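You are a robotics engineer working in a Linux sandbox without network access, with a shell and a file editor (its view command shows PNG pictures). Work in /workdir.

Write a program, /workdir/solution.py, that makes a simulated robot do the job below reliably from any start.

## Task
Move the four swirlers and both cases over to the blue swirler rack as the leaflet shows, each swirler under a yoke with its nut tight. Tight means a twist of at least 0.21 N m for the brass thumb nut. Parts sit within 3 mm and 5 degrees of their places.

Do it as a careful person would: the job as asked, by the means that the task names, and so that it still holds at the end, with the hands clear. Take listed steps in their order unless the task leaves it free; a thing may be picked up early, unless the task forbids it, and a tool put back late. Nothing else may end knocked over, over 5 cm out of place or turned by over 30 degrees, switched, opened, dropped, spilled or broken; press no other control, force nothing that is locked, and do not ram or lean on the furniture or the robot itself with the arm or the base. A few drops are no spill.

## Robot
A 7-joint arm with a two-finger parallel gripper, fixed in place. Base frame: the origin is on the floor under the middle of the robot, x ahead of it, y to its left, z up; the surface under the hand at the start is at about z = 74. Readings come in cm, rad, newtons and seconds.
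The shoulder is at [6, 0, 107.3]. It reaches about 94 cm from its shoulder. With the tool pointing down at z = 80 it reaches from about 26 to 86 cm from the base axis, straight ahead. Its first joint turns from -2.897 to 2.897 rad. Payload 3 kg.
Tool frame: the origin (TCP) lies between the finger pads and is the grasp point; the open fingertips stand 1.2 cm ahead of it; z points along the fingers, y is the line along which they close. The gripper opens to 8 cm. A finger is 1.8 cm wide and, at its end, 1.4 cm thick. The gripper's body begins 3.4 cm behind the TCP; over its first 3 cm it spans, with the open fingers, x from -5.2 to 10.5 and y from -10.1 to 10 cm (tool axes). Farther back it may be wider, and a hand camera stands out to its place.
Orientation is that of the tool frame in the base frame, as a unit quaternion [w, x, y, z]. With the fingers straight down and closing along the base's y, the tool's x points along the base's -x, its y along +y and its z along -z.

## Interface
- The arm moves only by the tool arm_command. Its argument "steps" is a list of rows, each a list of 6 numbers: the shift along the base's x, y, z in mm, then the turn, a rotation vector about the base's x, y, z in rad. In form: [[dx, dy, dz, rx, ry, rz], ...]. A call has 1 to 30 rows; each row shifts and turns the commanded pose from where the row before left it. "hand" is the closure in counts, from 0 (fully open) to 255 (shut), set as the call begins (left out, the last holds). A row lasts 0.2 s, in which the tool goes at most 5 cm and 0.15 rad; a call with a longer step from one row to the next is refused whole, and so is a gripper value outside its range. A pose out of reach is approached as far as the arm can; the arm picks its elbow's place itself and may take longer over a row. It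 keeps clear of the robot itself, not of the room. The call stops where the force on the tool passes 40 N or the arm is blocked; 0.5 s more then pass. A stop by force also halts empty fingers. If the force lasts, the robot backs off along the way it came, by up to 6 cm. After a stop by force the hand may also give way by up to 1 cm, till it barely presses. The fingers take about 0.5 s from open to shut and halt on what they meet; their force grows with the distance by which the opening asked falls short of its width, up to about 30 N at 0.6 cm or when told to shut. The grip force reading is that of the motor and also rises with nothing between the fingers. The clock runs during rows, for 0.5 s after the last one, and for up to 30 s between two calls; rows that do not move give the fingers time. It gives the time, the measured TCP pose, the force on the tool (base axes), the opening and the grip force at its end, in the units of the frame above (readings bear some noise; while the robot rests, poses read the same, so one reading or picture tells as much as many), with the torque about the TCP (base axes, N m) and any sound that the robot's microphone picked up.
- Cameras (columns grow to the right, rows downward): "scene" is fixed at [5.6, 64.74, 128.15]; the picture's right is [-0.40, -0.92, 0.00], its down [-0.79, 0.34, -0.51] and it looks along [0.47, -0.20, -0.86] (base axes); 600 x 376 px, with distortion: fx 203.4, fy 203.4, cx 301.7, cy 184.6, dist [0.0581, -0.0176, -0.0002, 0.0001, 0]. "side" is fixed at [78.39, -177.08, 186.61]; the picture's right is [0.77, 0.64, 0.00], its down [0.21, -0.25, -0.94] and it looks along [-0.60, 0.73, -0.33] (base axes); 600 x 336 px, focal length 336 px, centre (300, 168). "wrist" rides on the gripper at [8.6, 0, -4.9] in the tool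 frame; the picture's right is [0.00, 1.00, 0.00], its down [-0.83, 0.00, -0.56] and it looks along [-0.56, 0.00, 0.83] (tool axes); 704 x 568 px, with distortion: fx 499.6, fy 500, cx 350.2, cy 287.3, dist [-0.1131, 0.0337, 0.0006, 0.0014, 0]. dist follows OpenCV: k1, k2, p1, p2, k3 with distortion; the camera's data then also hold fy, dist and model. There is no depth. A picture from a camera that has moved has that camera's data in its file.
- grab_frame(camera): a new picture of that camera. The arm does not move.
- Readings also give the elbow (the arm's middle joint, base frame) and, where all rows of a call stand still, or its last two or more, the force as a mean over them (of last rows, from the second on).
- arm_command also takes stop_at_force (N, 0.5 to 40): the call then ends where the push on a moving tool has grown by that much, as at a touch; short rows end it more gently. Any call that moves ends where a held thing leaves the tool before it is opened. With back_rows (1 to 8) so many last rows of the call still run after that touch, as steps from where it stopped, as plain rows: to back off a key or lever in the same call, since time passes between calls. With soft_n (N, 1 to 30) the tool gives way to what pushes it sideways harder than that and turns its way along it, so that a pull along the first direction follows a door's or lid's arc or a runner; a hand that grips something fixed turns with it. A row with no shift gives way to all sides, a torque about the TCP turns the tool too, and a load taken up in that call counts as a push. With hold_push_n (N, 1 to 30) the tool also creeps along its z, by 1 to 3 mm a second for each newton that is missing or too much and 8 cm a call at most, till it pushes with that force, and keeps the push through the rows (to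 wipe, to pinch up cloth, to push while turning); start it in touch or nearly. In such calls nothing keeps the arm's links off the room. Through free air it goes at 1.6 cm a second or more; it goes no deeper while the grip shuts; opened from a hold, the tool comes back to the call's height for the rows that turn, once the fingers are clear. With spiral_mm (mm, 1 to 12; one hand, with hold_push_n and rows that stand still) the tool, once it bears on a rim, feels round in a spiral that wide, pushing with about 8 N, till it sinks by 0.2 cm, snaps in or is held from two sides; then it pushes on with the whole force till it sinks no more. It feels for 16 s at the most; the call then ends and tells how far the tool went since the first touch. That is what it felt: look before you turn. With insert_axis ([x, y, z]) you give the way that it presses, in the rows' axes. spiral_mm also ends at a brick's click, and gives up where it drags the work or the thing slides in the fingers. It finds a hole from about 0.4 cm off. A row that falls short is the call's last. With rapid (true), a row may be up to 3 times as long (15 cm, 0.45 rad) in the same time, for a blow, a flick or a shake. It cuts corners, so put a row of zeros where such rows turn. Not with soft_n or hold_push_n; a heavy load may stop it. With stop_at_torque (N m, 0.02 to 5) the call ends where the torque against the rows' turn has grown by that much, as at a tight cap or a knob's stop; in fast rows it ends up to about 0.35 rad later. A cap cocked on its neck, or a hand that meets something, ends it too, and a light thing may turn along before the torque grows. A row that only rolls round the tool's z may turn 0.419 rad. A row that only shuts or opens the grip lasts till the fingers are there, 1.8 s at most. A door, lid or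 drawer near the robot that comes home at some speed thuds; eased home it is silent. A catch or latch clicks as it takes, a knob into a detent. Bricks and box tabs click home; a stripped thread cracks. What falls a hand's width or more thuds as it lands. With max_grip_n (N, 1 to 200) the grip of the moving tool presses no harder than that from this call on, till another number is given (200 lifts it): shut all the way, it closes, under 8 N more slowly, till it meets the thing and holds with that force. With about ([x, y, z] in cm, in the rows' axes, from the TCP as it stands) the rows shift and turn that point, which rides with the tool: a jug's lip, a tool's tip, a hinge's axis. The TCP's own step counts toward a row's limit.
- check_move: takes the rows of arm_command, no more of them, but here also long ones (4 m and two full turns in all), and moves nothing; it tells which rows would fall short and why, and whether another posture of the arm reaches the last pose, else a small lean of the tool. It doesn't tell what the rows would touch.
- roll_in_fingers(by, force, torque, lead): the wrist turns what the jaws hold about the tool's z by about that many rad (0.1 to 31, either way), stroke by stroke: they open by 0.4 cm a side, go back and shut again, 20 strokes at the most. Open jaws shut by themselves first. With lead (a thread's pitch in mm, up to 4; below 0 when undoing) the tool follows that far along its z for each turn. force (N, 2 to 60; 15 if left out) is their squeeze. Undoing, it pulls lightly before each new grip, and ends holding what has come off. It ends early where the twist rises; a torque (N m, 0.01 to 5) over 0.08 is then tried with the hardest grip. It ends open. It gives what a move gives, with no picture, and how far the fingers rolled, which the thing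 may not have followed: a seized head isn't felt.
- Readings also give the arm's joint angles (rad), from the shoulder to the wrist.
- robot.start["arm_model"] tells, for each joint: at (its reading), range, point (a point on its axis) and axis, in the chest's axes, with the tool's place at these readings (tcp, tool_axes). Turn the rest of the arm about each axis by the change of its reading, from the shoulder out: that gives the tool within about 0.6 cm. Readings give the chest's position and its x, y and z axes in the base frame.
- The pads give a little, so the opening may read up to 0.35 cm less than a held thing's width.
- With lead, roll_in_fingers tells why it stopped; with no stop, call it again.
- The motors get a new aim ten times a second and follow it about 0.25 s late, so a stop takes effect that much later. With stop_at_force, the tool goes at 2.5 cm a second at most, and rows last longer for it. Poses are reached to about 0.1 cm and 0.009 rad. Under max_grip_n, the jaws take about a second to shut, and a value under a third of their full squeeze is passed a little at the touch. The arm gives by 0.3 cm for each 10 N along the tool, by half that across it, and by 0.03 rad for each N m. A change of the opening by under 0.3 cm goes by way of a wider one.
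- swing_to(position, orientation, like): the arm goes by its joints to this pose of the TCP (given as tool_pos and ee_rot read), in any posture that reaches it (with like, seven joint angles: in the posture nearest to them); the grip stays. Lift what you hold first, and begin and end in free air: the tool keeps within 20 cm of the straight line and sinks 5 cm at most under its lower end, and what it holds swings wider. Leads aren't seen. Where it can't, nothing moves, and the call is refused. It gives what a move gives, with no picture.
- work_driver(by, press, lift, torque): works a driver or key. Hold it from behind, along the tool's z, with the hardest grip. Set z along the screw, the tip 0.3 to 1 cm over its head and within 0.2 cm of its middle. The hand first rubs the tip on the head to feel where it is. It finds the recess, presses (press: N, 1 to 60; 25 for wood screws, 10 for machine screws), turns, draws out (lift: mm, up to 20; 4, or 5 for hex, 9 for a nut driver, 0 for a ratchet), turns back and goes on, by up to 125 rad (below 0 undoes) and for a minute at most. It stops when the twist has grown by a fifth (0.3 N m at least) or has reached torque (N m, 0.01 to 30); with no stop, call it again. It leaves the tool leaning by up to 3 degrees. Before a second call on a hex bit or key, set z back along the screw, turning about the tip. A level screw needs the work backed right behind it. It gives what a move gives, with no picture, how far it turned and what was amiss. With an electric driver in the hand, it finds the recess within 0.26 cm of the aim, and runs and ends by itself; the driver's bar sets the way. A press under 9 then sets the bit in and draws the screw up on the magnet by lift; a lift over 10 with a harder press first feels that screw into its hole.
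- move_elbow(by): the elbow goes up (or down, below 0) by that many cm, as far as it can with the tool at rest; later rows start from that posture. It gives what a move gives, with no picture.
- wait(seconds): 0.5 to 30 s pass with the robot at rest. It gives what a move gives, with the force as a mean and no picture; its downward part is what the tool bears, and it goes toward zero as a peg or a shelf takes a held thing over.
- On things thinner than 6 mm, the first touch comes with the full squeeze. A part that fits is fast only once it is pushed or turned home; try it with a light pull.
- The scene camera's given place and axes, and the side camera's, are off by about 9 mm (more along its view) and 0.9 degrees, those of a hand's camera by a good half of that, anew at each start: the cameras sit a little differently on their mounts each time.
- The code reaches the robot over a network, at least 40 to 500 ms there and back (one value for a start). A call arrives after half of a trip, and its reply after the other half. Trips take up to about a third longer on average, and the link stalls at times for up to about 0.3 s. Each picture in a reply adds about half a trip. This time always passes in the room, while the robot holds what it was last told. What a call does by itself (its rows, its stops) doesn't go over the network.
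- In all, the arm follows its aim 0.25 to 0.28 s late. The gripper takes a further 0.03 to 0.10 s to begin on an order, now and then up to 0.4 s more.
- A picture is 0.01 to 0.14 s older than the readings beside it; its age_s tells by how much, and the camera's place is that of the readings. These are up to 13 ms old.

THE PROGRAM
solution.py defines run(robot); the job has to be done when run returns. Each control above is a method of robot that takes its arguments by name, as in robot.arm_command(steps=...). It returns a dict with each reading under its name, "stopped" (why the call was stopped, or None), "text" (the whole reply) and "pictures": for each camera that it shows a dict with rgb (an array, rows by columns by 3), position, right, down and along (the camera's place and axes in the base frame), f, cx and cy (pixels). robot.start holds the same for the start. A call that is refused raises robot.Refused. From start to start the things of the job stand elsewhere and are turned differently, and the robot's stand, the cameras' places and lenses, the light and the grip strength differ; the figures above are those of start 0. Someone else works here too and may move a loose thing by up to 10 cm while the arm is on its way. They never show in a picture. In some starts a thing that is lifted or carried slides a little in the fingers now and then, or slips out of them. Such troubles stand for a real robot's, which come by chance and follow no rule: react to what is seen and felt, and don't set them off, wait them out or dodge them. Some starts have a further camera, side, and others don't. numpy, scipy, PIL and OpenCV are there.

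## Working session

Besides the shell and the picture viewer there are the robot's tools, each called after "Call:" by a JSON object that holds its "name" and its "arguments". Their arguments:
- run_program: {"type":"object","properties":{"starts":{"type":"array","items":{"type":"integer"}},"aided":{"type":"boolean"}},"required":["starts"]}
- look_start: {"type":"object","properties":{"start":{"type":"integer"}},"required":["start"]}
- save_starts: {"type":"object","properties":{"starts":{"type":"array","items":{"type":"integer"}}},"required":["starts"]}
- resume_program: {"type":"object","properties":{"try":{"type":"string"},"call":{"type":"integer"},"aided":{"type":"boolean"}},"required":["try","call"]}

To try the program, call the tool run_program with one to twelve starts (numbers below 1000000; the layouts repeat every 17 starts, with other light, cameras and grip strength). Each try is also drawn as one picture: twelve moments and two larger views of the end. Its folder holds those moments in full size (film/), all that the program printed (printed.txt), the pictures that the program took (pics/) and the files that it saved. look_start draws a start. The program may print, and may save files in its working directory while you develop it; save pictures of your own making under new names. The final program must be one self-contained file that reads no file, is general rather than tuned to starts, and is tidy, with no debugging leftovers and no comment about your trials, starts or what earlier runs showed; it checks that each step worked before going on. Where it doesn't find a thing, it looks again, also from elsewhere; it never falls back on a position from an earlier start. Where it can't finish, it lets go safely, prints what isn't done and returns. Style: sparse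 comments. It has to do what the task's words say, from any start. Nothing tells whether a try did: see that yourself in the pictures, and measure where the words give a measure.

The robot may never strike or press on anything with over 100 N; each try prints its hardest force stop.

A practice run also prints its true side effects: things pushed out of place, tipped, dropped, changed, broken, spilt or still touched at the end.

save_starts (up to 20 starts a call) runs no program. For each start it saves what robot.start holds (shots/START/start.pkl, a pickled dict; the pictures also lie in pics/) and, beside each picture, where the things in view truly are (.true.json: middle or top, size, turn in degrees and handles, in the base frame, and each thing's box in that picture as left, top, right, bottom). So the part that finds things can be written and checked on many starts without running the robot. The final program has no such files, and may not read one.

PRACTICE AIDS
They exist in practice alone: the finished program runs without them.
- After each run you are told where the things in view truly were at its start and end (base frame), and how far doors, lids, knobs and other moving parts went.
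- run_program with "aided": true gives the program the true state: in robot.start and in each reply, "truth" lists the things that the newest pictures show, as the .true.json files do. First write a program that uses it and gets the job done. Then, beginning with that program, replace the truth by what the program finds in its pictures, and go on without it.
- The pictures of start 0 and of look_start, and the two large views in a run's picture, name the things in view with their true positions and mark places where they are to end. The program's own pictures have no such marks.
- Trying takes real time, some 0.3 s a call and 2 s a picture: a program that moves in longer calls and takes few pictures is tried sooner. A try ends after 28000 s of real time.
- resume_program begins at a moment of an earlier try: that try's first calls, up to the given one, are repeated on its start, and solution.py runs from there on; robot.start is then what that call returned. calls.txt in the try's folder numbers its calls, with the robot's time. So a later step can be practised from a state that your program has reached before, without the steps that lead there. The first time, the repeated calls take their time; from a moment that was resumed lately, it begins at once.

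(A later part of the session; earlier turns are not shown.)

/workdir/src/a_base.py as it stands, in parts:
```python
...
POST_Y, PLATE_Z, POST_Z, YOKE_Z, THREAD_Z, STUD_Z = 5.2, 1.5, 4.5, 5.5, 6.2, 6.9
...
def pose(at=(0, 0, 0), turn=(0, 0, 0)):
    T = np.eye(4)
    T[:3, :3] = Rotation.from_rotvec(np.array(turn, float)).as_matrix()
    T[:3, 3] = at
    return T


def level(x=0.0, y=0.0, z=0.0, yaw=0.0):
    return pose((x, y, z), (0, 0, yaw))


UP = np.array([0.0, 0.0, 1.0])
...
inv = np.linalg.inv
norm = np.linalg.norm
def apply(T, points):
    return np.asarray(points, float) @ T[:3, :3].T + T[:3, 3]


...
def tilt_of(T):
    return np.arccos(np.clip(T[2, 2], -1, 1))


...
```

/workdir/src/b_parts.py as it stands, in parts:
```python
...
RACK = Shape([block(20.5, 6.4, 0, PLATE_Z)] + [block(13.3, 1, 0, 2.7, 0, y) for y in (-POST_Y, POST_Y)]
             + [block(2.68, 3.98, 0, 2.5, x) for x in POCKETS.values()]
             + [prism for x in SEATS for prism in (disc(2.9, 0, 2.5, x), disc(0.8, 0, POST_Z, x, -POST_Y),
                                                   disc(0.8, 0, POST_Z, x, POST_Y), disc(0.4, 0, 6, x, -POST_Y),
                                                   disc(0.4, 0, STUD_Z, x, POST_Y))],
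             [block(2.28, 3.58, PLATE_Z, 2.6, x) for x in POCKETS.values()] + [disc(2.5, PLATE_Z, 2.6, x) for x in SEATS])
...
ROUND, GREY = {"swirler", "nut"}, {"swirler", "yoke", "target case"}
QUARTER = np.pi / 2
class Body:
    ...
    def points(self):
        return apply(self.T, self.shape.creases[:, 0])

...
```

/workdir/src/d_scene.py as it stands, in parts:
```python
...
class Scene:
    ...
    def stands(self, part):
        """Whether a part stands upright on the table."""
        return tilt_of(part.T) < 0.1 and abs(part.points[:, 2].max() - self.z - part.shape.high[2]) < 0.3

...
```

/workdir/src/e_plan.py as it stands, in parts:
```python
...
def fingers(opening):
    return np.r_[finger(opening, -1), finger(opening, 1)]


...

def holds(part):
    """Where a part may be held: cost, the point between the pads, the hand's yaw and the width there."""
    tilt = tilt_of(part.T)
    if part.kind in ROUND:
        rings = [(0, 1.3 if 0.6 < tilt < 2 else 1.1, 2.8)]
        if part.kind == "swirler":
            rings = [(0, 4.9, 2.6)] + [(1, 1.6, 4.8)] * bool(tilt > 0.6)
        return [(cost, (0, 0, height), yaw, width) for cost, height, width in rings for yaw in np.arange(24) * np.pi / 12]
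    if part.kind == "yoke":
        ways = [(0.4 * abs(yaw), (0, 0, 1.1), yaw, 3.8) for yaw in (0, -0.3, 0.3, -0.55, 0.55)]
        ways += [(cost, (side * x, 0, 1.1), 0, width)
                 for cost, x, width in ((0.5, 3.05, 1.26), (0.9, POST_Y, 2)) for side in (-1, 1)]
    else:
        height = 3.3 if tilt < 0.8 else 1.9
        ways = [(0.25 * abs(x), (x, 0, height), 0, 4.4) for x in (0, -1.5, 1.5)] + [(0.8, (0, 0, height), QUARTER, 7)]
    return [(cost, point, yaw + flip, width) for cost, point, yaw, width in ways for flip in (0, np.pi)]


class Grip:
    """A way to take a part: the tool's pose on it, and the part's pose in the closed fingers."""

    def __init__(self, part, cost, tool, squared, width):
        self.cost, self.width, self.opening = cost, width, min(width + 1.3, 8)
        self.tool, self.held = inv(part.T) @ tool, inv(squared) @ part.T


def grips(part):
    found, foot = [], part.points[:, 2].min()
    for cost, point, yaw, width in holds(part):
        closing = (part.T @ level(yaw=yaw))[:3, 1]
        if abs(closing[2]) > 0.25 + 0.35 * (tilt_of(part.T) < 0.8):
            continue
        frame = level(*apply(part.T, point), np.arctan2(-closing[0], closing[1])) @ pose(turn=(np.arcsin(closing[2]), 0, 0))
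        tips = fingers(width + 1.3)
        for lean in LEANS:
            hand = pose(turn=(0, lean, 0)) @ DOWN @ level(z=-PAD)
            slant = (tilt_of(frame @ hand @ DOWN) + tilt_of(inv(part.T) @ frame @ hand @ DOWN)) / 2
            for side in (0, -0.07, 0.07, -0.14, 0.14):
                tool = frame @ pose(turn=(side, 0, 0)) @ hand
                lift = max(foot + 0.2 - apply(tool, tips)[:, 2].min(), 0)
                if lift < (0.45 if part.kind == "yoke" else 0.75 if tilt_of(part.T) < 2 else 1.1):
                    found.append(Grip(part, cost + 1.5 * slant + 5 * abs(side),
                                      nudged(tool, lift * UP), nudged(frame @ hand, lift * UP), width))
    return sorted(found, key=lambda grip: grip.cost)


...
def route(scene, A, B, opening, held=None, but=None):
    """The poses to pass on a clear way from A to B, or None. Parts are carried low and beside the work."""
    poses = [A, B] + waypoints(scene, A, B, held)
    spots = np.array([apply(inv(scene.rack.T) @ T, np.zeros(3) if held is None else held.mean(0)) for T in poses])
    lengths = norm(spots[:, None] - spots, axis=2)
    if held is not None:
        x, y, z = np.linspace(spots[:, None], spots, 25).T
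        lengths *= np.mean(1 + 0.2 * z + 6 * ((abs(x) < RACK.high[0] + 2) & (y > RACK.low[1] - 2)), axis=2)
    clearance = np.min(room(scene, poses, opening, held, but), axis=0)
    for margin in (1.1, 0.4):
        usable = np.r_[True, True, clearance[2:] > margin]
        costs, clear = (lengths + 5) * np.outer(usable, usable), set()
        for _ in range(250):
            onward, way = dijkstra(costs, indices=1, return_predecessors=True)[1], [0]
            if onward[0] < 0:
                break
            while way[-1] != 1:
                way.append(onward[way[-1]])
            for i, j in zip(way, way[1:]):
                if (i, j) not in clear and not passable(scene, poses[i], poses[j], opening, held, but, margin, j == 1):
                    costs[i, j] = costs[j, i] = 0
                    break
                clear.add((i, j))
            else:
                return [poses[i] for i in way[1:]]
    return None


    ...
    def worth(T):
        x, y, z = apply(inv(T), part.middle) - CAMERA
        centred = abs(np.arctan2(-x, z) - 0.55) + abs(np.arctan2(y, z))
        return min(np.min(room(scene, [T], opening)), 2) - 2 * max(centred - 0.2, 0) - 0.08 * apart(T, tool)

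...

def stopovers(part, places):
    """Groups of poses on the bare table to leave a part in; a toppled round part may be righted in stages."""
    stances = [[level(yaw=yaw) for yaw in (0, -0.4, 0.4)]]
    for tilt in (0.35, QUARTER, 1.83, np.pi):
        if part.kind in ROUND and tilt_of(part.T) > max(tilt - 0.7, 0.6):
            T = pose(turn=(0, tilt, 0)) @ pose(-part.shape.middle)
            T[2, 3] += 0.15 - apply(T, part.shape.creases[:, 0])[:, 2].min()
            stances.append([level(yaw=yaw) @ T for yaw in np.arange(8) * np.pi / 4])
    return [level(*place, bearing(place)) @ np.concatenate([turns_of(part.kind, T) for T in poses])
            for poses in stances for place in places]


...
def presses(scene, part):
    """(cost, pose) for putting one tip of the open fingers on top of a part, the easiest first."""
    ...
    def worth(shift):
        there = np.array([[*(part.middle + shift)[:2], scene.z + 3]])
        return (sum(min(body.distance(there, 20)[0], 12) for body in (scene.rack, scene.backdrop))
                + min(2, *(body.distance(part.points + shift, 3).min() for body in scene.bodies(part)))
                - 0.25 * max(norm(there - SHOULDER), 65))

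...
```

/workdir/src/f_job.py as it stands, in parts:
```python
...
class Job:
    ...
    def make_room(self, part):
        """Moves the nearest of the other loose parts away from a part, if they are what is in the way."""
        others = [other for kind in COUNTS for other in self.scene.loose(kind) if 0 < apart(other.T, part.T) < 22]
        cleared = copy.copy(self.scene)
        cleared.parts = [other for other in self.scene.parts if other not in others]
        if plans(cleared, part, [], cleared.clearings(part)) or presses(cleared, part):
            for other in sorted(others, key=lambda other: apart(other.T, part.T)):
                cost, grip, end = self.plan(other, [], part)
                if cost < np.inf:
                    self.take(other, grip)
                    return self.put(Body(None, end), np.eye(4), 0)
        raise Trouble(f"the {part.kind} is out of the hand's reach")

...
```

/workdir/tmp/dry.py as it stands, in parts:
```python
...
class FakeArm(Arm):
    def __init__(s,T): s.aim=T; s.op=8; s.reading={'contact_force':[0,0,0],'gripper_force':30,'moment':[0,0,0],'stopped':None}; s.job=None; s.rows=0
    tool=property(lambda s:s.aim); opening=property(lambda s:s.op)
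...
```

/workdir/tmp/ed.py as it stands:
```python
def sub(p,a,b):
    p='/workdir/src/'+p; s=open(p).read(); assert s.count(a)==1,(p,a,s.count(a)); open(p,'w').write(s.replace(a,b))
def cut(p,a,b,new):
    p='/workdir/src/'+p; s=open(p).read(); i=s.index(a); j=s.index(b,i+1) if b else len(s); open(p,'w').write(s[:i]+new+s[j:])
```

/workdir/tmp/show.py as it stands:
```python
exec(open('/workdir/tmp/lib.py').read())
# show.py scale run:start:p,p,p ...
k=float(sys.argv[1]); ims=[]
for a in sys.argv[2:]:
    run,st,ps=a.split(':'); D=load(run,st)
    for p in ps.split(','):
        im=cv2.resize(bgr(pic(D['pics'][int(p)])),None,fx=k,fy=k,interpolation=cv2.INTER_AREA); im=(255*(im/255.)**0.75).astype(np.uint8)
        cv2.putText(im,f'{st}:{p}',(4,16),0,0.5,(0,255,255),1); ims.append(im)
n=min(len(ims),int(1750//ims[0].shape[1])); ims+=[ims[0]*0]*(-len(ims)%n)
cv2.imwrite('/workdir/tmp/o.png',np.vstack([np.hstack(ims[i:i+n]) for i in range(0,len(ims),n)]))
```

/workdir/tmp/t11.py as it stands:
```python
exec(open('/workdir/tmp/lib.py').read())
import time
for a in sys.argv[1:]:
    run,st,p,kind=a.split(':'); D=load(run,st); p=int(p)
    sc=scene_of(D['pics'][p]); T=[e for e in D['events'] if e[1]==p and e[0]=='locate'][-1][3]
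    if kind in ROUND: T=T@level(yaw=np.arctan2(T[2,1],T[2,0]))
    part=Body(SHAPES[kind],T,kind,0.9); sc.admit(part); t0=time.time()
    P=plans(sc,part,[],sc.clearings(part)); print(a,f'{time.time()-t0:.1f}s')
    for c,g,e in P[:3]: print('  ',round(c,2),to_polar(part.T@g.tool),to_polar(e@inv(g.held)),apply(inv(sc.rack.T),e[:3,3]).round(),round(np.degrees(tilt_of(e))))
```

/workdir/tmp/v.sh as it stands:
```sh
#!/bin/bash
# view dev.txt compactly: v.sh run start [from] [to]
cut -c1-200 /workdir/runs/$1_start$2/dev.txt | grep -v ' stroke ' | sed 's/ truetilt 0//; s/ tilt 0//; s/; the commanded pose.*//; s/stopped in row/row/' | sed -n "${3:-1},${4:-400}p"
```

Call:
{"name": "run_program", "arguments": {"starts": [18,20,21,25,27,29,32,33], "aided": true}}

```text
start 18: the program ran to its end; ended at 804 s after 452 calls; force stops 0; side effects: none; picture: runs/018_start18/film.png
truly, at the start (base frame, cm): small swirler middle [48.4, 42.7, 77.1], turned 78.0 degrees; neck yoke middle [39.5, 32.1, 74.5], turned 155.0 degrees; small swirler middle [59.8, 36.4, 77.1], turned -132.0 degrees; neck yoke middle [43.1, 16.9, 74.5], turned 9.0 degrees; small swirler middle [71.1, 41.9, 77.1], turned -163.0 degrees; neck yoke middle [43.6, 2.0, 74.5], turned 10.0 degrees; small swirler middle [39.1, 47.0, 77.1], turned -66.0 degrees; neck yoke middle [45.8, -23.8, 74.5], turned -32.0 degrees; pin case middle [69.8, -18.6, 75.9], turned 44.0 degrees; target case middle [67.2, -29.4, 75.9], turned 136.0 degrees; brass thumb nut middle [35.8, 5.4, 74.8], turned -110.0 degrees; brass thumb nut middle [57.7, -17.0, 74.8], turned 151.0 degrees; brass thumb nut middle [39.8, -9.2, 74.8], turned -82.0 degrees; brass thumb nut middle [36.2, -20.3, 74.8],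 turned -136.0 degrees; white target post middle [36.8, 79.8, 77.4], turned -90.0 degrees
truly, at the end (base frame, cm): small swirler middle [54.8, 6.4, 78.6], turned 33.0 degrees; neck yoke middle [54.8, 6.4, 79.0], turned 90.0 degrees; small swirler middle [54.7, 13.2, 78.6], turned -132.0 degrees; neck yoke middle [54.7, 13.2, 79.0], turned 90.0 degrees; small swirler middle [54.7, 20.0, 78.6], turned 83.0 degrees; neck yoke middle [54.7, 20.0, 79.0], turned -90.0 degrees; small swirler middle [54.8, -0.4, 78.6], turned 107.0 degrees; neck yoke middle [54.8, -0.4, 79.0], turned -90.0 degrees; pin case middle [54.8, 27.1, 77.4], turned 90.0 degrees; target case middle [54.7, -7.3, 77.4], turned 90.0 degrees; brass thumb nut middle [60.0, -0.4, 81.0], turned -109.0 degrees; brass thumb nut middle [59.9, 20.0, 81.0], turned -163.0 degrees; brass thumb nut middle [60.0, 6.4, 81.0], turned -57.0 degrees; brass thumb nut middle [60.0, 13.2, 81.0], turned -89.0 degrees; leaflet middle [74.7, 9.8, 91.3], turned -90.0 degrees; blue swirler rack middle [54.8, 9.8, 77.4], turned -90.0 degrees

start 20: the program ran to its end; ended at 387 s after 184 calls; force stops 0; side effects: none; picture: runs/018_start20/film.png
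truly, at the start (base frame, cm): small swirler middle [12.0, 64.2, 77.1], turned -50.0 degrees; neck yoke middle [9.6, 56.0, 74.5], turned 33.0 degrees; small swirler middle [18.9, 72.6, 77.1], turned 91.0 degrees; neck yoke middle [19.9, 44.2, 74.5], turned 98.0 degrees; small swirler middle [23.9, 80.7, 77.1], turned 62.0 degrees; neck yoke middle [29.1, 33.7, 74.5], turned 62.0 degrees; small swirler middle [9.1, 74.9, 77.1], turned 9.0 degrees; neck yoke middle [43.0, 22.9, 74.5], turned 43.0 degrees; pin case middle [48.8, 25.9, 75.9], turned -130.0 degrees; target case middle [68.2, 37.4, 75.9], turned -91.0 degrees; brass thumb nut middle [56.6, 18.5, 74.8], turned 68.0 degrees; brass thumb nut middle [52.3, 31.5, 74.8], turned 12.0 degrees; brass thumb nut middle [36.4, 21.3, 74.8], turned -179.0 degrees; brass thumb nut middle [71.6, 45.8, 74.8], turned 44.0 degrees; leaflet middle [49.4, 63.3, 91.3], turned -45.0 degrees; blue swirler rack middle [35.4, 49.2, 77.4], turned -45.0 degrees
truly, at the end (base frame, cm): small swirler middle [42.6, 42.0, 78.6], turned -95.0 degrees; neck yoke middle [9.6, 56.0, 74.5], turned 33.0 degrees; small swirler middle [37.7, 46.8, 78.6], turned 91.0 degrees; neck yoke middle [19.9, 44.2, 74.5], turned 98.0 degrees; small swirler middle [28.1, 56.4, 78.6], turned 84.0 degrees; neck yoke middle [42.8, 38.0, 77.9], turned 93.0 degrees; small swirler middle [32.9, 51.7, 78.6], turned -14.0 degrees; neck yoke middle [49.4, 12.4, 74.5], turned 106.0 degrees; pin case middle [12.7, 69.0, 75.9], turned -6.0 degrees; target case middle [68.2, 37.4, 75.9], turned -91.0 degrees; brass thumb nut middle [56.6, 18.5, 74.8], turned 68.0 degrees; brass thumb nut middle [1.4, 71.9, 74.8], turned -108.0 degrees; brass thumb nut middle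 [71.6, 45.8, 74.8], turned 44.0 degrees; white target post middle [-26.9, 86.0, 77.4], turned -45.0 degrees; pen pot middle [14.0, 101.7, 78.9], turned -45.0 degrees; yellow stop pin middle [-26.7, 92.9, 78.1], turned -45.0 degrees
yoke 1 the yoke is out of the hand's reach

start 21: the program ran to its end; ended at 624 s after 395 calls; force stops 0; side effects: none; picture: runs/018_start21/film.png
truly, at the start (base frame, cm): small swirler middle [27.8, 86.0, 77.1], turned 95.0 degrees; neck yoke middle [13.4, 52.3, 74.5], turned 23.0 degrees; small swirler middle [2.6, 60.2, 77.1], turned -19.0 degrees; neck yoke middle [25.4, 42.8, 74.5], turned 52.0 degrees; small swirler middle [30.8, 73.6, 77.1], turned 69.0 degrees; neck yoke middle [35.4, 31.1, 74.5], turned 44.0 degrees; small swirler middle [18.6, 65.5, 77.1], turned 86.0 degrees; neck yoke middle [47.4, 22.1, 74.5], turned 39.0 degrees; pin case middle [67.3, 38.2, 75.9], turned 145.0 degrees; target case middle [75.2, 31.2, 75.9], turned -51.0 degrees; brass thumb nut middle [40.7, 20.8, 74.8], turned 127.0 degrees; brass thumb nut middle [53.2, 9.8, 74.8], turned 118.0 degrees; brass thumb nut middle [61.8, 30.0, 74.8], turned -159.0 degrees; brass thumb nut middle [56.4, 15.1, 74.8], turned 19.0 degrees; blue swirler rack middle [38.9, 45.7, 77.4], turned -45.0 degrees
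truly, at the end (base frame, cm): small swirler middle [31.7, 52.8, 78.6], turned 73.0 degrees; neck yoke middle [41.4, 43.2, 79.0], turned -45.0 degrees; small swirler middle [46.1, 38.4, 78.6], turned -63.0 degrees; neck yoke middle [36.5, 48.1, 79.0], turned -45.0 degrees; small swirler middle [36.5, 48.1, 78.6], turned 137.0 degrees; neck yoke middle [31.6, 52.8, 79.0], turned -46.0 degrees; small swirler middle [41.3, 43.3, 78.6], turned 63.0 degrees; neck yoke middle [46.1, 38.4, 79.0], turned 135.0 degrees; pin case middle [26.7, 57.7, 77.4], turned 135.0 degrees; target case middle [51.2, 33.5, 77.4], turned -45.0 degrees; brass thumb nut middle [49.8, 42.1, 81.0], turned 151.0 degrees; brass thumb nut middle [45.0, 46.9, 81.0], turned 167.0 degrees; brass thumb nut middle [35.4, 56.5, 81.0], turned -135.0 degrees; brass thumb nut middle [40.2, 51.7, 81.0], turned 64.0 degrees; blue swirler rack middle [38.9, 45.7, 77.4], turned -45.0 degrees; leaflet middle [52.9, 59.7, 91.3], turned -45.0 degrees

start 25: the program ran to its end; ended at 1445 s after 906 calls; force stops 0; side effects: sr swirler2 on the floor; picture: runs/018_start25/film.png
truly, at the start (base frame, cm): small swirler middle [19.0, 70.8, 77.1], turned -81.0 degrees; neck yoke middle [10.1, 45.8, 74.5], turned -136.0 degrees; small swirler middle [8.1, 75.4, 77.1], turned -7.0 degrees; neck yoke middle [17.3, 49.2, 74.5], turned 60.0 degrees; small swirler middle [5.3, 65.0, 77.1], turned -159.0 degrees; neck yoke middle [28.8, 37.4, 74.5], turned -115.0 degrees; small swirler middle [24.8, 82.5, 77.1], turned -106.0 degrees; neck yoke middle [39.7, 24.3, 74.5], turned 36.0 degrees; pin case middle [57.2, 21.0, 75.9], turned -32.0 degrees; target case middle [64.5, 31.8,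 75.9], turned -65.0 degrees; brass thumb nut middle [71.3, 40.3, 74.8], turned 163.0 degrees; brass thumb nut middle [56.7, 33.7, 74.8], turned 143.0 degrees; brass thumb nut middle [47.8, 25.7, 74.8], turned -10.0 degrees; brass thumb nut middle [50.0, 12.8, 74.8], turned 101.0 degrees; blue swirler rack middle [35.4, 49.2, 77.4], turned -45.0 degrees; leaflet middle [49.4, 63.3, 91.3], turned -45.0 degrees
truly, at the end (base frame, cm): small swirler middle [42.6, 42.0, 78.6], turned -104.0 degrees; neck yoke middle [10.1, 45.8, 74.5], turned -136.0 degrees; small swirler middle [37.8, 46.8, 78.6], turned -52.0 degrees; neck yoke middle [17.3, 49.2, 74.5], turned 60.0 degrees; small swirler middle [-211.3, -234.1, 2.4], turned 23.0 degrees; neck yoke middle [28.7, 37.5, 74.5], turned -115.0 degrees; small swirler middle [32.9, 51.7, 78.6], turned -88.0 degrees; neck yoke middle [39.7, 24.3, 74.5], turned 36.0 degrees; pin case middle [57.2, 21.0, 75.9], turned -32.0 degrees; target case middle [64.5, 31.8, 75.9], turned -65.0 degrees; brass thumb nut middle [56.7, 33.7, 74.8], turned 143.0 degrees; brass thumb nut middle [47.8, 25.7, 74.8], turned -10.0 degrees; brass thumb nut middle [50.0, 12.8, 74.8], turned 101.0 degrees; leaflet middle [49.4, 63.3, 91.3], turned -45.0 degrees; blue swirler rack middle [35.4, 49.2, 77.4], turned -45.0 degrees; pen pot middle [14.0, 101.7, 78.9], turned -45.0 degrees
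swirler 4 no further swirler was found

start 27: the program ran to its end; ended at 415 s after 212 calls; force stops 0; side effects: none; picture: runs/018_start27/film.png
truly, at the start (base frame, cm): small swirler middle [12.2, 49.8, 77.1], turned -54.0 degrees; neck yoke middle [6.6, 43.3, 74.5], turned 29.0 degrees; small swirler middle [16.0, 57.2, 77.1], turned 76.0 degrees; neck yoke middle [16.3, 32.4, 74.5], turned 64.0 degrees; small swirler middle [20.1, 65.7, 77.1], turned -166.0 degrees; neck yoke middle [28.1, 22.5, 74.5], turned -157.0 degrees; small swirler middle [6.7, 61.9, 77.1], turned -66.0 degrees; neck yoke middle [41.1, 9.9, 74.5], turned 42.0 degrees; pin case middle [56.1, 6.5, 75.9], turned -40.0 degrees; target case middle [63.1, 12.8, 75.9], turned -100.0 degrees; brass thumb nut middle [47.8, 11.5, 74.8], turned -41.0 degrees; brass thumb nut middle [54.3, 17.7, 74.8], turned -16.0 degrees; brass thumb nut middle [71.5, 32.4, 74.8], turned 71.0 degrees; brass thumb nut middle [64.7, 26.4, 74.8], turned 165.0 degrees; leaflet middle [49.4, 49.1, 91.3], turned -45.0 degrees; blue swirler rack middle [35.4, 35.1, 77.4], turned -45.0 degrees
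truly, at the end (base frame, cm): small swirler middle [42.6, 27.9, 78.6], turned -99.0 degrees; neck yoke middle [6.6, 43.3, 74.5], turned 29.0 degrees; small swirler middle [37.8, 32.6, 78.6], turned 31.0 degrees; neck yoke middle [16.3, 32.4, 74.5], turned 64.0 degrees; small swirler middle [28.2, 42.3, 78.6], turned 126.0 degrees; neck yoke middle [38.1, 26.1, 78.6], turned 67.0 degrees; small swirler middle [33.0, 37.5, 78.6], turned -112.0 degrees; neck yoke middle [12.8, 54.8, 74.5], turned 173.0 degrees; pin case middle [56.1, 6.5, 75.9], turned -40.0 degrees; target case middle [63.1, 12.8, 75.9], turned -100.0 degrees; brass thumb nut middle [-4.8, 54.0, 74.8], turned 60.0 degrees; brass thumb nut middle [3.7, 61.4, 74.8], turned 124.0 degrees; brass thumb nut middle [71.5, 32.4, 74.8], turned 71.0 degrees; brass thumb nut middle [64.7, 26.4, 74.8], turned 165.0 degrees; pen pot middle [14.0, 87.5, 78.9], turned -45.0 degrees; long peg block middle [-30.2, 78.7, 75.0], turned -45.0 degrees
solution.py:1205: RuntimeWarning: Mean of empty slice.
  if scene.bare[norm(scene.cells - part.middle - shift, axis=1) < 4.5].mean() > 0.6 and worth(shift) > worth(0) + 1]
  ret = ret.dtype.type(ret / rcount)
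yoke 1 the yoke is out of the hand's reach

start 29: the program ran to its end; ended at 767 s after 445 calls; force stops 0; side effects: none; picture: runs/018_start29/film.png
truly, at the start (base frame, cm): small swirler middle [31.4, 77.6, 77.1], turned 107.0 degrees; neck yoke middle [7.5, 53.0, 74.5], turned -123.0 degrees; small swirler middle [17.9, 79.8, 77.1], turned 103.0 degrees; neck yoke middle [22.2, 39.3, 74.5], turned 41.0 degrees; small swirler middle [20.9, 68.5, 77.1], turned -51.0 degrees; neck yoke middle [30.3, 25.1, 74.5], turned 37.0 degrees; small swirler middle [1.6, 66.1, 77.1], turned -136.0 degrees; neck yoke middle [43.0, 15.8, 74.5], turned 43.0 degrees; pin case middle [54.8, 14.0, 75.9], turned -137.0 degrees; target case middle [65.5, 23.7, 75.9], turned 13.0 degrees; brass thumb nut middle [53.2, 23.2, 74.8], turned -44.0 degrees; brass thumb nut middle [35.7, 15.3, 74.8], turned 60.0 degrees; brass thumb nut middle [72.4, 29.4, 74.8], turned 117.0 degrees; brass thumb nut middle [62.4, 16.5, 74.8], turned -128.0 degrees; leaflet middle [49.4, 56.2, 91.3], turned -45.0 degrees; blue swirler rack middle [35.4, 42.1, 77.4], turned -45.0 degrees
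truly, at the end (base frame, cm): small swirler middle [28.1, 49.3, 78.6], turned 63.0 degrees; neck yoke middle [33.0, 44.6, 79.0], turned 135.0 degrees; small swirler middle [32.9, 44.6, 78.6], turned 15.0 degrees; neck yoke middle [28.1, 49.3, 79.0], turned -44.0 degrees; small swirler middle [37.8, 39.7, 78.6], turned -73.0 degrees; neck yoke middle [42.6, 34.9, 79.0], turned -46.0 degrees; small swirler middle [42.6, 34.9, 78.6], turned 180.0 degrees; neck yoke middle [37.8, 39.8, 79.0], turned 135.0 degrees; pin case middle [23.1, 54.3, 77.4], turned -45.0 degrees; target case middle [47.5, 29.9, 77.4], turned -45.0 degrees; brass thumb nut middle [41.4, 43.4, 81.0], turned -51.0 degrees; brass thumb nut middle [46.2, 38.6, 81.0], turned 83.0 degrees; brass thumb nut middle [31.8, 53.0, 81.0], turned 161.0 degrees; brass thumb nut middle [36.6, 48.2, 81.0], turned -158.0 degrees; blue swirler rack middle [35.4, 42.1, 77.4], turned -45.0 degrees; leaflet middle [49.3, 56.5, 91.3], turned -45.0 degrees

start 32: the program ran to its end; ended at 835 s after 515 calls; force stops 0; side effects: none; picture: runs/018_start32/film.png
truly, at the start (base frame, cm): small swirler middle [71.8, 41.6, 77.1], turned 77.0 degrees; neck yoke middle [34.0, 35.0, 74.5], turned 14.0 degrees; small swirler middle [43.1, 39.2, 77.1], turned 14.0 degrees; neck yoke middle [34.9, 19.6, 74.5], turned -35.0 degrees; small swirler middle [50.9, 35.9, 77.1], turned 92.0 degrees; neck yoke middle [36.5, -0.1, 74.5], turned -1.0 degrees; small swirler middle [55.1, 43.0, 77.1], turned -20.0 degrees; neck yoke middle [34.7, -18.4, 74.5], turned -8.0 degrees; pin case middle [44.0, -26.7, 75.9], turned -88.0 degrees; target case middle [56.9, -22.0, 75.9], turned -107.0 degrees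; brass thumb nut middle [72.7, -23.8, 74.8], turned -71.0 degrees; brass thumb nut middle [42.4, -16.6, 74.8], turned 157.0 degrees; brass thumb nut middle [57.8, -14.8, 74.8], turned -111.0 degrees; brass thumb nut middle [31.2, 3.4, 74.8], turned -7.0 degrees; blue swirler rack middle [49.8, 9.8, 77.4], turned -90.0 degrees; leaflet middle [69.9, 8.5, 91.3], turned -90.0 degrees
truly, at the end (base frame, cm): small swirler middle [49.8, 20.0, 78.6], turned 77.0 degrees; neck yoke middle [49.8, 19.9, 79.0], turned -90.0 degrees; small swirler middle [49.8, -0.4, 78.6], turned -33.0 degrees; neck yoke middle [49.8, 13.2, 79.0], turned -90.0 degrees; small swirler middle [49.8, 6.4, 78.6], turned 70.0 degrees; neck yoke middle [49.7, -0.4, 79.0], turned -89.0 degrees; small swirler middle [49.8, 13.3, 78.6], turned -43.0 degrees; neck yoke middle [49.8, 6.5, 79.0], turned 90.0 degrees; pin case middle [49.7, 27.0, 77.4], turned -91.0 degrees; target case middle [49.7, -7.3, 77.4], turned 90.0 degrees; brass thumb nut middle [55.0, 20.0, 81.0], turned -71.0 degrees; brass thumb nut middle [55.0, 6.4, 81.0], turned -167.0 degrees; brass thumb nut middle [55.0, 13.2, 81.0], turned -78.0 degrees; brass thumb nut middle [55.0, -0.4, 81.0], turned -102.0 degrees; leaflet middle [69.9, 8.5, 91.3], turned -90.0 degrees; blue swirler rack middle [49.8, 9.8, 77.4], turned -90.0 degrees

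start 33: the program ran to its end; ended at 870 s after 572 calls; force stops 0; side effects: none; picture: runs/018_start33/film.png
truly, at the start (base frame, cm): small swirler middle [41.7, 36.4, 77.1], turned -114.0 degrees; neck yoke middle [74.4, 48.2, 74.5], turned 147.0 degrees; small swirler middle [47.1, 44.5, 77.1], turned -137.0 degrees; neck yoke middle [42.1, 15.8, 74.5], turned -2.0 degrees; small swirler middle [55.1, 38.2, 77.1], turned -81.0 degrees; neck yoke middle [41.6, 1.8, 74.5], turned 2.0 degrees; small swirler middle [38.1, 45.8, 77.1], turned 107.0 degrees; neck yoke middle [41.1, -16.0, 74.5], turned -2.0 degrees; pin case middle [51.4, -28.2, 75.9], turned 157.0 degrees; target case middle [60.0, -25.4, 75.9], turned -76.0 degrees; brass thumb nut middle [53.2, -17.6, 74.8], turned 71.0 degrees; brass thumb nut middle [63.8, -16.7, 74.8], turned -8.0 degrees; brass thumb nut middle [71.6, -21.2, 74.8], turned 156.0 degrees; brass thumb nut middle [35.5, -5.0, 74.8], turned 84.0 degrees; blue swirler rack middle [54.8, 9.8, 77.4], turned -90.0 degrees; leaflet middle [74.7, 9.8, 91.3], turned -90.0 degrees
truly, at the end (base frame, cm): small swirler middle [54.8, -0.4, 78.6], turned -159.0 degrees; neck yoke middle [54.8, 6.4, 79.0], turned 90.0 degrees; small swirler middle [54.8, 13.2, 78.6], turned -159.0 degrees; neck yoke middle [54.7, 13.2, 79.0], turned -90.0 degrees; small swirler middle [54.8, 20.0, 78.6], turned -91.0 degrees; neck yoke middle [54.9, 20.0, 79.0], turned -90.0 degrees; small swirler middle [54.8, 6.4, 78.6], turned 60.0 degrees; neck yoke middle [54.8, -0.4, 79.0], turned 90.0 degrees; pin case middle [54.9, 27.0, 77.4], turned -90.0 degrees; target case middle [54.7, -22.8, 76.2], turned -86.0 degrees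; brass thumb nut middle [60.0, 20.0, 81.0], turned 103.0 degrees; blue swirler rack middle [54.8, 9.8, 77.4], turned -90.0 degrees; leaflet middle [74.7, 9.8, 91.3], turned -90.0 degrees; grey t-shirt middle [43.1, -50.7, 75.1], its own corners (two of the hem, then the upper outer ends) [[44.7, -69.5, 74.2], [69.5, -59.2, 74.2], [57.6, -36.7, 74.1], [21.5, -59.1, 74.1]], the middle of its top edge [28.4, -35.8, 74.9], 45% lying open
case 2 the target case is out of the hand's reach
```

```bash
cd /workdir; cat > tmp/ev.sh <<'E'
#!/bin/bash
r=$1; shift; for s in "$@"; do echo "== $s"; /workdir/tmp/v.sh $r $s 1 3000 | grep -E "${PAT:-DROP|locate|TROUBLE|draw |NOTE|relax|plan ([2-9]|1[0-9]|inf)|FAILED|CRASH}" | grep -v 'sank and\|slipped' | awk '{k=$4 $5 $6 $7; if(k!=p&&k!=q)print; q=p; p=k}' | sed 's/ err \[[^]]*\]//; s/ dyaw.*//; s/\(\.[0-9]\)[0-9] /\1 /g' | cut -c1-130 | head -${N:-24}; done
E
chmod +x tmp/ev.sh; N=14 tmp/ev.sh 018 20 25 27; N=50 tmp/ev.sh 018 33 | tail -32; grep -h relax runs/018*/dev.txt | cut -c1-90 | head -8
```

```text
== 20
193s c110 p34 DROP yoke [10.2 -4.6 9.49]
208s c122 p37 locate 3 0.7 | yoke [13.1 -2.6 3.85] tilt 53 truetilt 54
208s c122 p37 plan inf None None | yoke [13.1 -2.6 3.85] tilt 53
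387s c184 p53 TROUBLE the yoke is out of the hand's reach
387s c184 p53 FAILED yoke 1 the yoke is out of the hand's reach
== 25
53s c38 p14 DROP swirler [5.2 -5.6 12.22]
55s c40 p14 NOTE heard: thud
64s c50 p17 locate 3 0.1 | swirler [-2.3 -21.1 4.69] tilt 47
71s c53 p18 locate 4 0.1 | swirler [11.7 -21.2 5.57] tilt 86
77s c56 p19 locate 5 0.1 | swirler [12.1 -21.9 4.82] tilt 156
84s c59 p20 locate 6 0.2 | swirler [4.9 -21.4 7.49] tilt 69
91s c62 p21 locate 7 0.1 | swirler [13.4 -21.7 4.51] tilt 166
126s c92 p31 locate 3 0.2 | swirler [-37.0 19.1 11.83] tilt 113
133s c95 p32 locate 4 0.1 | swirler [-31.0 26.9 5.51] tilt 128
138s c98 p33 locate 5 0.2 | swirler [-29.3 25.7 6.15] tilt 106
146s c101 p34 locate 6 0.1 | swirler [-28.1 26.3 5.14] tilt 90
154s c104 p35 locate 7 0.2 | swirler [-31.9 26.5 5.96] tilt 126
185s c128 p43 locate 3 0.2 | swirler [37.4 12.0 12.58] tilt 124
192s c131 p44 locate 4 0.3 | swirler [30.7 10.3 9.71] tilt 27
== 27
96s c56 p19 DROP swirler [-13.8 -0.0 7.60]
111s c68 p22 locate 3 0.8 | swirler [-14.3 0.0 5.71] tilt 7 truetilt 7
188s c113 p35 DROP swirler [-14.8 0.0 6.88]
203s c125 p38 locate 3 0.8 | swirler [-16.5 0.0 5.23] tilt 19 truetilt 19
249s c152 p46 DROP yoke [10.1 -4.1 11.98]
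265s c164 p49 locate 3 0.7 | yoke [8.3 -4.4 4.62] tilt 90 truetilt 90
265s c164 p49 plan inf None None | yoke [8.3 -4.4 4.62] tilt 90
415s c212 p61 TROUBLE the yoke is out of the hand's reach
415s c212 p61 FAILED yoke 1 the yoke is out of the hand's reach
345s c240 p70 locate 3 0.9 | nut [10.4 -2.7 6.30]
381s c267 p78 DROP nut [3.4 -5.6 11.03]
382s c268 p78 NOTE heard: thud
393s c279 p81 locate 3 0.5 | nut [4.6 -19.7 0.99] tilt 178 truetilt 180
393s c280 p81 plan 7.2 [29.7 0.1 75.9 -0.2 0.0 0.80] 2.8 | nut [4.6 -19.7 0.99] tilt 178
426s c288 p84 NOTE row 9: the held thing left the tool
436s c297 p87 locate 3 0.8 | nut [3.8 -19.8 0.85] tilt 179 truetilt 180
436s c298 p87 plan 7.7 [29.8 0.2 75.7 -0.1 0.0 0.80] 2.8 | nut [3.8 -19.8 0.85] tilt 179
482s c321 p94 locate 3 0.8 | nut [-28.7 -10.4 1.48] tilt 89 truetilt 90
482s c322 p94 plan 4.3 [55.1 0.7 75.8 0.0 -0.0 0.70] 2.8 | nut [-28.7 -10.4 1.48] tilt 89
520s c343 p100 relax [-0.8 -0.5 0.9 2.3 0.4 1.1 -0.38]
523s c344 p100 relaxed [0.2 -0.2 0.0 2.3 0.0 1.0 -0.01]
526s c347 p101 locate 3 0.9 | nut [-28.6 -10.0 0.80]
565s c374 p109 DROP nut [-3.4 -4.2 11.40]
577s c386 p112 locate 3 0.8 | nut [-3.5 -2.8 6.93] tilt 88 truetilt 90
577s c387 p112 plan 5.0 [48.6 0.2 81.2 -0.2 -0.0 0.50] 2.8 | nut [-3.5 -2.8 6.93] tilt 88
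615s c410 p119 locate 3 0.8 | nut [-29.1 -9.7 1.44] tilt 90 truetilt 90
615s c411 p119 plan 4.7 [55.8 0.7 75.7 -0.0 0.0 0.70] 2.8 | nut [-29.1 -9.7 1.44] tilt 90
654s c434 p126 locate 3 0.9 | nut [-28.6 -9.9 0.80]
699s c463 p134 DROP nut [-10.2 -2.4 11.13]
711s c475 p137 locate 3 0.8 | nut [-10.1 -2.3 6.82] tilt 54 truetilt 53
738s c491 p141 relax [-1.1 -0.9 1.1 2.3 0.8 1.4 -0.65]
741s c492 p141 relaxed [0.2 -0.3 0.0 2.3 0.0 1.0 -0.00]
763s c504 p145 NOTE row 30: the held thing left the tool
774s c513 p148 locate 3 0.8 | pin case [12.6 -11.4 1.88]
815s c540 p156 DROP target case [20.9 0.0 5.91]
827s c552 p159 locate 3 0.5 | target case [24.4 -0.3 2.23] tilt 89 truetilt 90
827s c552 p159 plan inf None None | target case [24.4 -0.3 2.23] tilt 89
827s c553 p159 draw 0.0 [51.1 -0.3 79.6 0.1 0.0 -0.00] [-0.0 -4.0 0.00]
850s c563 p162 draw 0.0 [51.9 -0.2 79.6 0.0 0.0 -0.00] [-0.0 -4.0 0.00]
869s c572 p165 TROUBLE the target case is out of the hand's reach
869s c572 p165 FAILED case 2 the target case is out of the hand's reach
144s c80 p25 relax [2.02 0.87 -2.02 2.32 0.77 1.37 -0.61]
150s c81 p25 relaxed [0.24 -0.31 -0.00 2.38 -0.00 1.07 0.01]
288s c158 p46 relax [2.08 0.77 -2.04 2.32 0.70 1.31 -0.55]
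293s c159 p46 relaxed [0.24 -0.30 0.00 2.37 0.00 1.07 -0.01]
409s c226 p60 relax [1.02 0.31 -1.00 2.19 -2.34 -0.57 2.09]
414s c227 p60 relaxed [-0.42 -0.12 0.76 2.67 0.61 0.22 -0.72]
422s c231 p61 relax [-0.57 -0.41 0.74 2.36 0.30 1.11 -0.24]
424s c232 p61 relaxed [0.22 -0.30 0.01 2.37 0.00 1.07 -0.00]
```

```bash
cd /workdir; cat > tmp/e1.py <<'E'
exec(open('/workdir/tmp/ed.py').read())
cut('e_plan.py','def holds(part)','class Grip','''def holds(part):
    """Where a part may be held: cost, the point between the pads, the line they close along and the width there."""
    def across(yaw):
        return level(yaw=yaw)[:3, 1]

    tilt = tilt_of(part.T)
    if part.kind in ROUND:
        rings = [(0, 1.3 if 0.6 < tilt < 2 else 1.1, 2.8)]
        if part.kind == "swirler":
            rings = [(0, 4.9, 2.6)] + [(1, 1.6, 4.8)] * bool(tilt > 0.6)
        ways = [(cost, (0, 0, z), across(yaw), width) for cost, z, width in rings for yaw in np.arange(12) * np.pi / 12]
    elif part.kind == "yoke":
        arms = [(cost, side * x, width) for cost, x, width in ((0.5, 3.05, 1.26), (0.9, POST_Y, 2)) for side in (-1, 1)]
        ways = [(0.4 * abs(yaw), (0, 0, 1.1), across(yaw), 3.8) for yaw in (0, -0.3, 0.3, -0.55, 0.55)]
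        ways += [(cost, (x, 0, 1.1), across(0), width) for cost, x, width in arms]
        ways += [(cost, (x, 0, 0.5), UP, 1.1) for cost, x, _ in arms] + [(0, (0, y, 0.5), UP, 1.1) for y in (-1.6, 1.6)]
    else:
        z = 3.3 if tilt < 0.8 else 2.2
        ways = [(0.25 * abs(x), (x, 0, z), across(0), 4.4) for x in (0, -1.5, 1.5)]
        ways += [(0.8 + 0.3 * abs(y), (0, y, z), across(QUARTER), 7) for y in ([0] if tilt < 0.8 else (-1, 1))]
        ways += [(0.5, (0, y, 1.9), UP, 3.8) for y in (-1.4, 1.4)]
    return [(cost, point, flip * line, width) for cost, point, line, width in ways for flip in (1, -1)]


''')
sub('e_plan.py','''    for cost, point, yaw, width in holds(part):
        closing = (part.T @ level(yaw=yaw))[:3, 1]
        if abs(closing[2]) > 0.25 + 0.35 * (tilt_of(part.T) < 0.8):
            continue
''','''    for cost, point, line, width in holds(part):
        closing = part.T[:3, :3] @ line
        if abs(closing[2]) > (0.3 if part.kind in ROUND else 0.75):
            continue
''')
sub('e_plan.py','''            for side in (0, -0.07, 0.07, -0.14, 0.14):
''','''            for side in (0, -0.07, 0.07, -0.14, 0.14) + (-0.3, 0.3) * (width < 2):
''')
sub('e_plan.py','''min(width + 1.3, 8)''','''np.clip(width + 1.3, 2.8, 8)''')
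sub('e_plan.py','''tips = fingers(width + 1.3)''','''tips = fingers(max(width + 1.3, 2.8))''')
cut('e_plan.py','def stopovers','    return [level(*place','''def stopovers(part, places):
    """Groups of poses on the bare table to leave a part in; one that has toppled may be righted in stages."""
    stances = [[level(yaw=yaw) for yaw in (0, -0.4, 0.4)]]
    for tilt in (0.35, 1.15) if part.kind == "yoke" else (0.35, QUARTER, 1.83, np.pi):
        if tilt_of(part.T) > max(tilt - 0.7, 0.6):
            leant = [pose(turn=tilt * axis) @ pose(-part.shape.middle) for axis in np.eye(3)[int(part.kind in ROUND):2]]
            stances.append([level(z=0.15 - Body(part.shape, T).points[:, 2].min(), yaw=yaw) @ T
                            for T in leant for yaw in np.arange(8) * np.pi / 4])
''')
cut('e_plan.py','''    spots = np.array([apply(inv(scene.rack.T) @ T''','''    clearance =''','''    loads = np.array([apply(inv(scene.rack.T) @ T, np.zeros((1, 3)) if held is None else held) for T in poses])
    feet = np.c_[loads[..., :2].mean(1), loads[..., 2].min(1)]
    lengths = norm(feet[:, None] - feet, axis=2)
    if held is not None:
        x, y, z = np.linspace(feet[:, None], feet, 25).T
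        over_work = (abs(x) < RACK.high[0] + 2) & (y > RACK.low[1] - 2)
        lengths *= np.mean(1 + 0.25 * z + over_work * (1 + 0.25 * np.clip(z - 3, 0, 9) ** 2), axis=2)
''')
sub('e_plan.py','''              if scene.bare[norm(scene.cells - part.middle - shift, axis=1) < 4.5].mean() > 0.6 and worth(shift) > worth(0) + 1]''','''              if scene.bare[norm((scene.cells - part.middle - shift)[:, :2], axis=1) < 4.5].mean() > 0.6
              and worth(shift) > worth(0) + 1]''')
sub('f_job.py','or presses(cleared, part):','or cleared.stands(part) and presses(cleared, part):')
E
python3 tmp/e1.py; export OMP_NUM_THREADS=1 OPENBLAS_NUM_THREADS=1; python3 tmp/t11.py 018:20:37:yoke 018:27:49:yoke "018:33:159:target case";  python3 tmp/show.py 0.5 018:20:35,36 018:27:47,48 018:33:157; WAYS=1 python3 tmp/dry.py 8 3
```

```text
018:20:37:yoke 4.3s
018:27:49:yoke 3.6s
   5.87 [36.872  0.617 78.255  0.549 -0.003 -0.1  ] [59.164  1.387 76.384  2.424  0.421  0.03 ] [-30.  -2.   2.] 66
   5.96 [36.847  0.616 78.302  0.55  -0.003 -0.2  ] [59.195  1.387 76.43   2.402  0.421 -0.064] [-30.  -2.   2.] 66
   6.03 [36.898  0.617 78.257  0.549 -0.003 -0.   ] [59.141  1.388 76.382  2.445  0.422  0.124] [-30.  -2.   2.] 66
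018:33:159:target case 2.6s
   4.81 [50.927 -0.305 77.416 -1.186  0.004  0.9  ] [53.784 -0.378 77.561 -0.    -0.    -0.305] [30.  1.  1.] 20
   4.81 [50.92  -0.305 77.438 -1.187  0.003  0.8  ] [53.756 -0.378 77.551 -0.    -0.    -0.405] [30.  1.  1.] 20
   4.81 [50.911 -0.304 77.458 -1.187  0.003  0.7  ] [53.729 -0.378 77.538 -0.    -0.    -0.505] [30.  1.  1.] 20multiprocessing.pool.RemoteTraceback: 
"""
Traceback (most recent call last):
  File "/workdir/tmp/dry.py", line 39, in one
    for x in SEATS: j.bring({"swirler": level(x, 0, PLATE_Z)})
                    ~~~~~~~^^^^^^^^^^^^^^^^^^^^^^^^^^^^^^^^^^^
  File "/workdir/src/f_job.py", line 330, in bring
    self.confirm(part, goals[part.kind])
    ~~~~~~~~~~~~^^^^^^^^^^^^^^^^^^^^^^^^
  File "/workdir/tmp/dry.py", line 30, in confirm
    next(s.visit(facing(at, s.ahead + yaw, 0, 17) for yaw in (0, 0.5, -0.5))); part.T=s.scene.rack.T@place; part.place=place
    ~~~~^^^^^^^^^^^^^^^^^^^^^^^^^^^^^^^^^^^^^^^^^^^^^^^^^^^^^^^^^^^^^^^^^^^^^
  File "/workdir/src/f_job.py", line 92, in visit
    if clear and self.arm.cramped:
                 ^^^^^^^^^^^^^^^^
  File "/workdir/src/c_arm.py", line 107, in cramped
    joints = self.reading["joint angles"]
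             ~~~~~~~~~~~~^^^^^^^^^^^^^^^^
KeyError: 'joint angles'
"""

The above exception was the direct cause of the following exception:

Traceback (most recent call last):
  File "/workdir/tmp/dry.py", line 47, in <module>
    for r in Pool(2).imap(one,[int(a) for a in sys.argv[1:]] or range(17)): print(r,flush=True)
             ~~~~~~~~~~~~^^^^^^^^^^^^^^^^^^^^^^^^^^^^^^^^^^^^^^^^^^^^^^^^^
KeyError: 'joint angles'
```

View /workdir/tmp/o.png

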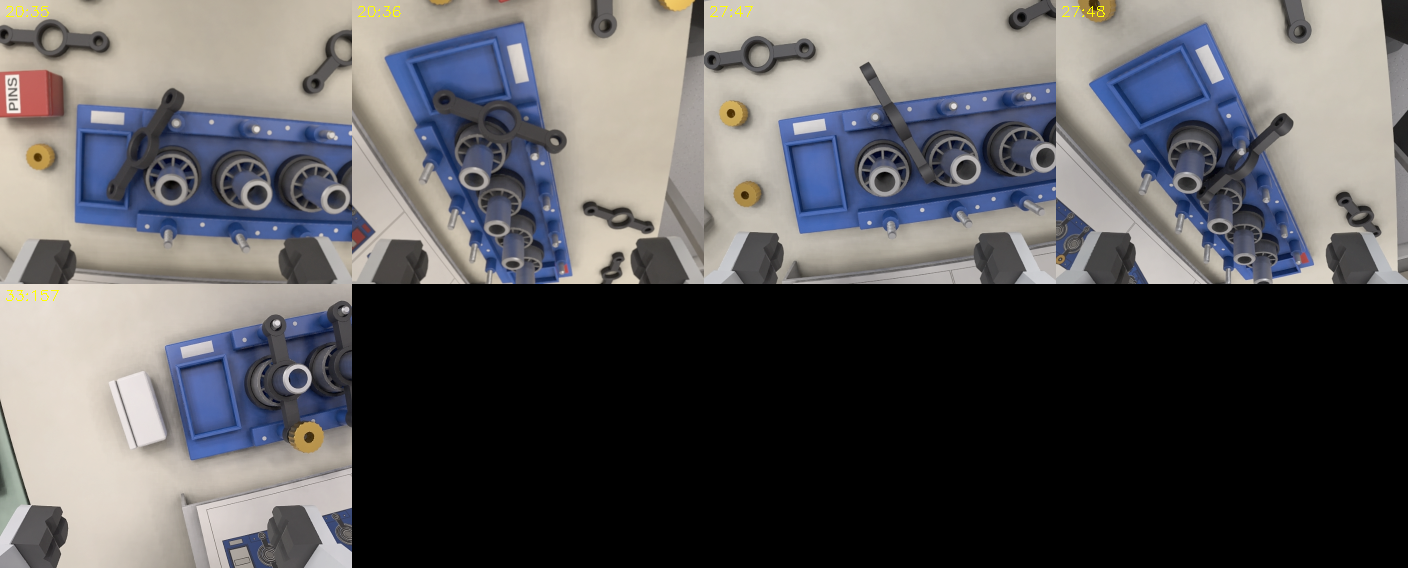

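```bash
cd /workdir; cat > tmp/e1.py <<'E'
exec(open('/workdir/tmp/ed.py').read())
sub('e_plan.py','''        ways += [(cost, (x, 0, 0.5), UP, 1.1) for cost, x, _ in arms] + [(0, (0, y, 0.5), UP, 1.1) for y in (-1.6, 1.6)]
''','''        ways += [(0.2 * x, (side * x, side * y, 0.5), UP, 1.1) for x, y in ((0, 1.6), (3, 0), (4.8, 0), (5.8, 0)) for side in (-1, 1)]
''')
sub('e_plan.py','''        arms = [(cost, side * x, width) for cost, x, width in ((0.5, 3.05, 1.26), (0.9, POST_Y, 2)) for side in (-1, 1)]
''','')
sub('e_plan.py','''        ways += [(cost, (x, 0, 1.1), across(0), width) for cost, x, width in arms]
''','''        ways += [(0.17 * x, (side * x, 0, 1.1), across(0), width) for x, width in ((3.05, 1.26), (POST_Y, 2)) for side in (-1, 1)]
''')
sub('e_plan.py','(-0.3, 0.3) * (width < 2)','(-0.3, 0.3, -0.5, 0.5) * (width < 2)')
E
python3 tmp/e1.py; sed -i "s/'stopped':None}/'stopped':None,'joint angles':[0]*7}/" tmp/dry.py; export OMP_NUM_THREADS=1 OPENBLAS_NUM_THREADS=1; python3 tmp/t11.py 018:20:37:yoke; WAYS=1 python3 tmp/dry.py 8 3
```

```text
018:20:37:yoke 8.6s
   9.29 [48.009  0.864 79.157 -0.423 -0.149 -0.496] [59.399  0.461 85.539  1.373 -0.474  0.798] [34.  3.  6.] 66
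   9.3 [47.922  0.865 79.081  2.751  0.164  0.893] [61.767  0.417 85.605 -0.058  0.435 -0.426] [34.  3.  6.] 66
   9.3 [47.985  0.865 79.141 -0.415 -0.152 -0.596] [60.285  0.488 85.558  0.585 -0.461  0.705] [34.  3.  6.] 66
layout 8 38s rows 2107
    way swirler 1.9s -32,-10,6 -25,-17,6 10,-4,16 10,0,10 10,0,9
    way swirler 0.5s -27,4,6 -24,0,10 3,0,9
    way swirler 0.5s -38,-1,6 -24,0,10 -3,0,9
  swirler [-31.  16.] cost 1.89 [2.3 0.  0.9] w 2.6
    way swirler 0.4s -31,16,6 -25,0,10 -10,0,8
    way yoke 0.8s 21,-15,3 10,-14,11 10,0,10
    way yoke 0.5s -16,-20,3 3,-14,11 3,0,10
    way yoke 0.8s -13,-13,3 -13,-13,6 -3,-14,11 -3,0,10
  yoke [  4. -13.] cost 1.86 [2.23 0.   0.6 ] w 3.8
    way yoke 0.5s 4,-13,3 -10,-14,11 -10,0,10
    way nut 0.6s 36,-15,3 23,-9,4 23,5,9 10,5,9
    way nut 1.5s 25,-8,3 23,-9,3 3,-9,10 3,5,10 3,5,9
    way nut 1.8s 26,4,3 26,-4,3 23,-9,4 -3,-9,4 -3,-9,10 -3,5,10 -3,5,9
    way nut 2.8s 32,19,3 32,15,10 23,-9,3 -10,-9,4 -10,-9,10 -10,5,10 -10,5,9
    way pin case 0.3s 35,-4,5 24,-11,5 -17,-11,5 -17,-11,8 -17,0,7
    way target case 0.3s 33,8,5 24,0,8 17,0,7
layout 3 44s rows 2127
    way swirler 0.9s -27,-6,6 -24,0,10 10,0,9
    way swirler 0.5s -28,5,6 -24,0,10 3,0,9
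    way swirler 0.4s -37,0,6 -24,0,10 -3,0,9
  swirler [-30.  14.] cost 1.11 [-1.06  0.   -0.4 ] w 2.6
    way swirler 0.5s -30,14,6 -24,0,10 -10,0,9
    way yoke 0.6s 7,-15,3 10,-14,11 10,0,10
    way yoke 0.5s -7,-15,3 3,-14,11 3,0,10
    way yoke 0.6s -23,-13,3 -3,-14,11 -3,0,10
  yoke [ 24. -13.] cost 2.86 [-1.44  0.   -0.1 ] w 1.26
    way yoke 0.4s 21,-13,3 21,-17,6 -21,-17,3
    way yoke 0.6s -23,-15,3 -10,-14,11 -10,0,10
    way nut 1.2s 20,-19,3 23,-9,9 23,5,9 10,5,9
    way nut 1.6s 37,-7,3 30,0,3 23,5,9 3,5,10 3,5,9
    way nut 1.4s 25,-1,3 25,-5,10 23,-9,7 -3,-9,4 -3,-9,10 -3,5,10 -3,5,9
  nut [28. 23.] cost 2.86 [-0.12  0.14 -0.2 ] w 2.8
    way nut 2.8s 28,23,3 40,19,6 23,-9,7 -10,-9,11 -10,5,11 -10,5,10
    way pin case 1.2s 26,-7,5 24,-11,5 19,-14,5 -17,-11,8 -17,0,7
    way target case 0.7s 32,15,5 38,11,5 24,0,8 17,0,7
```

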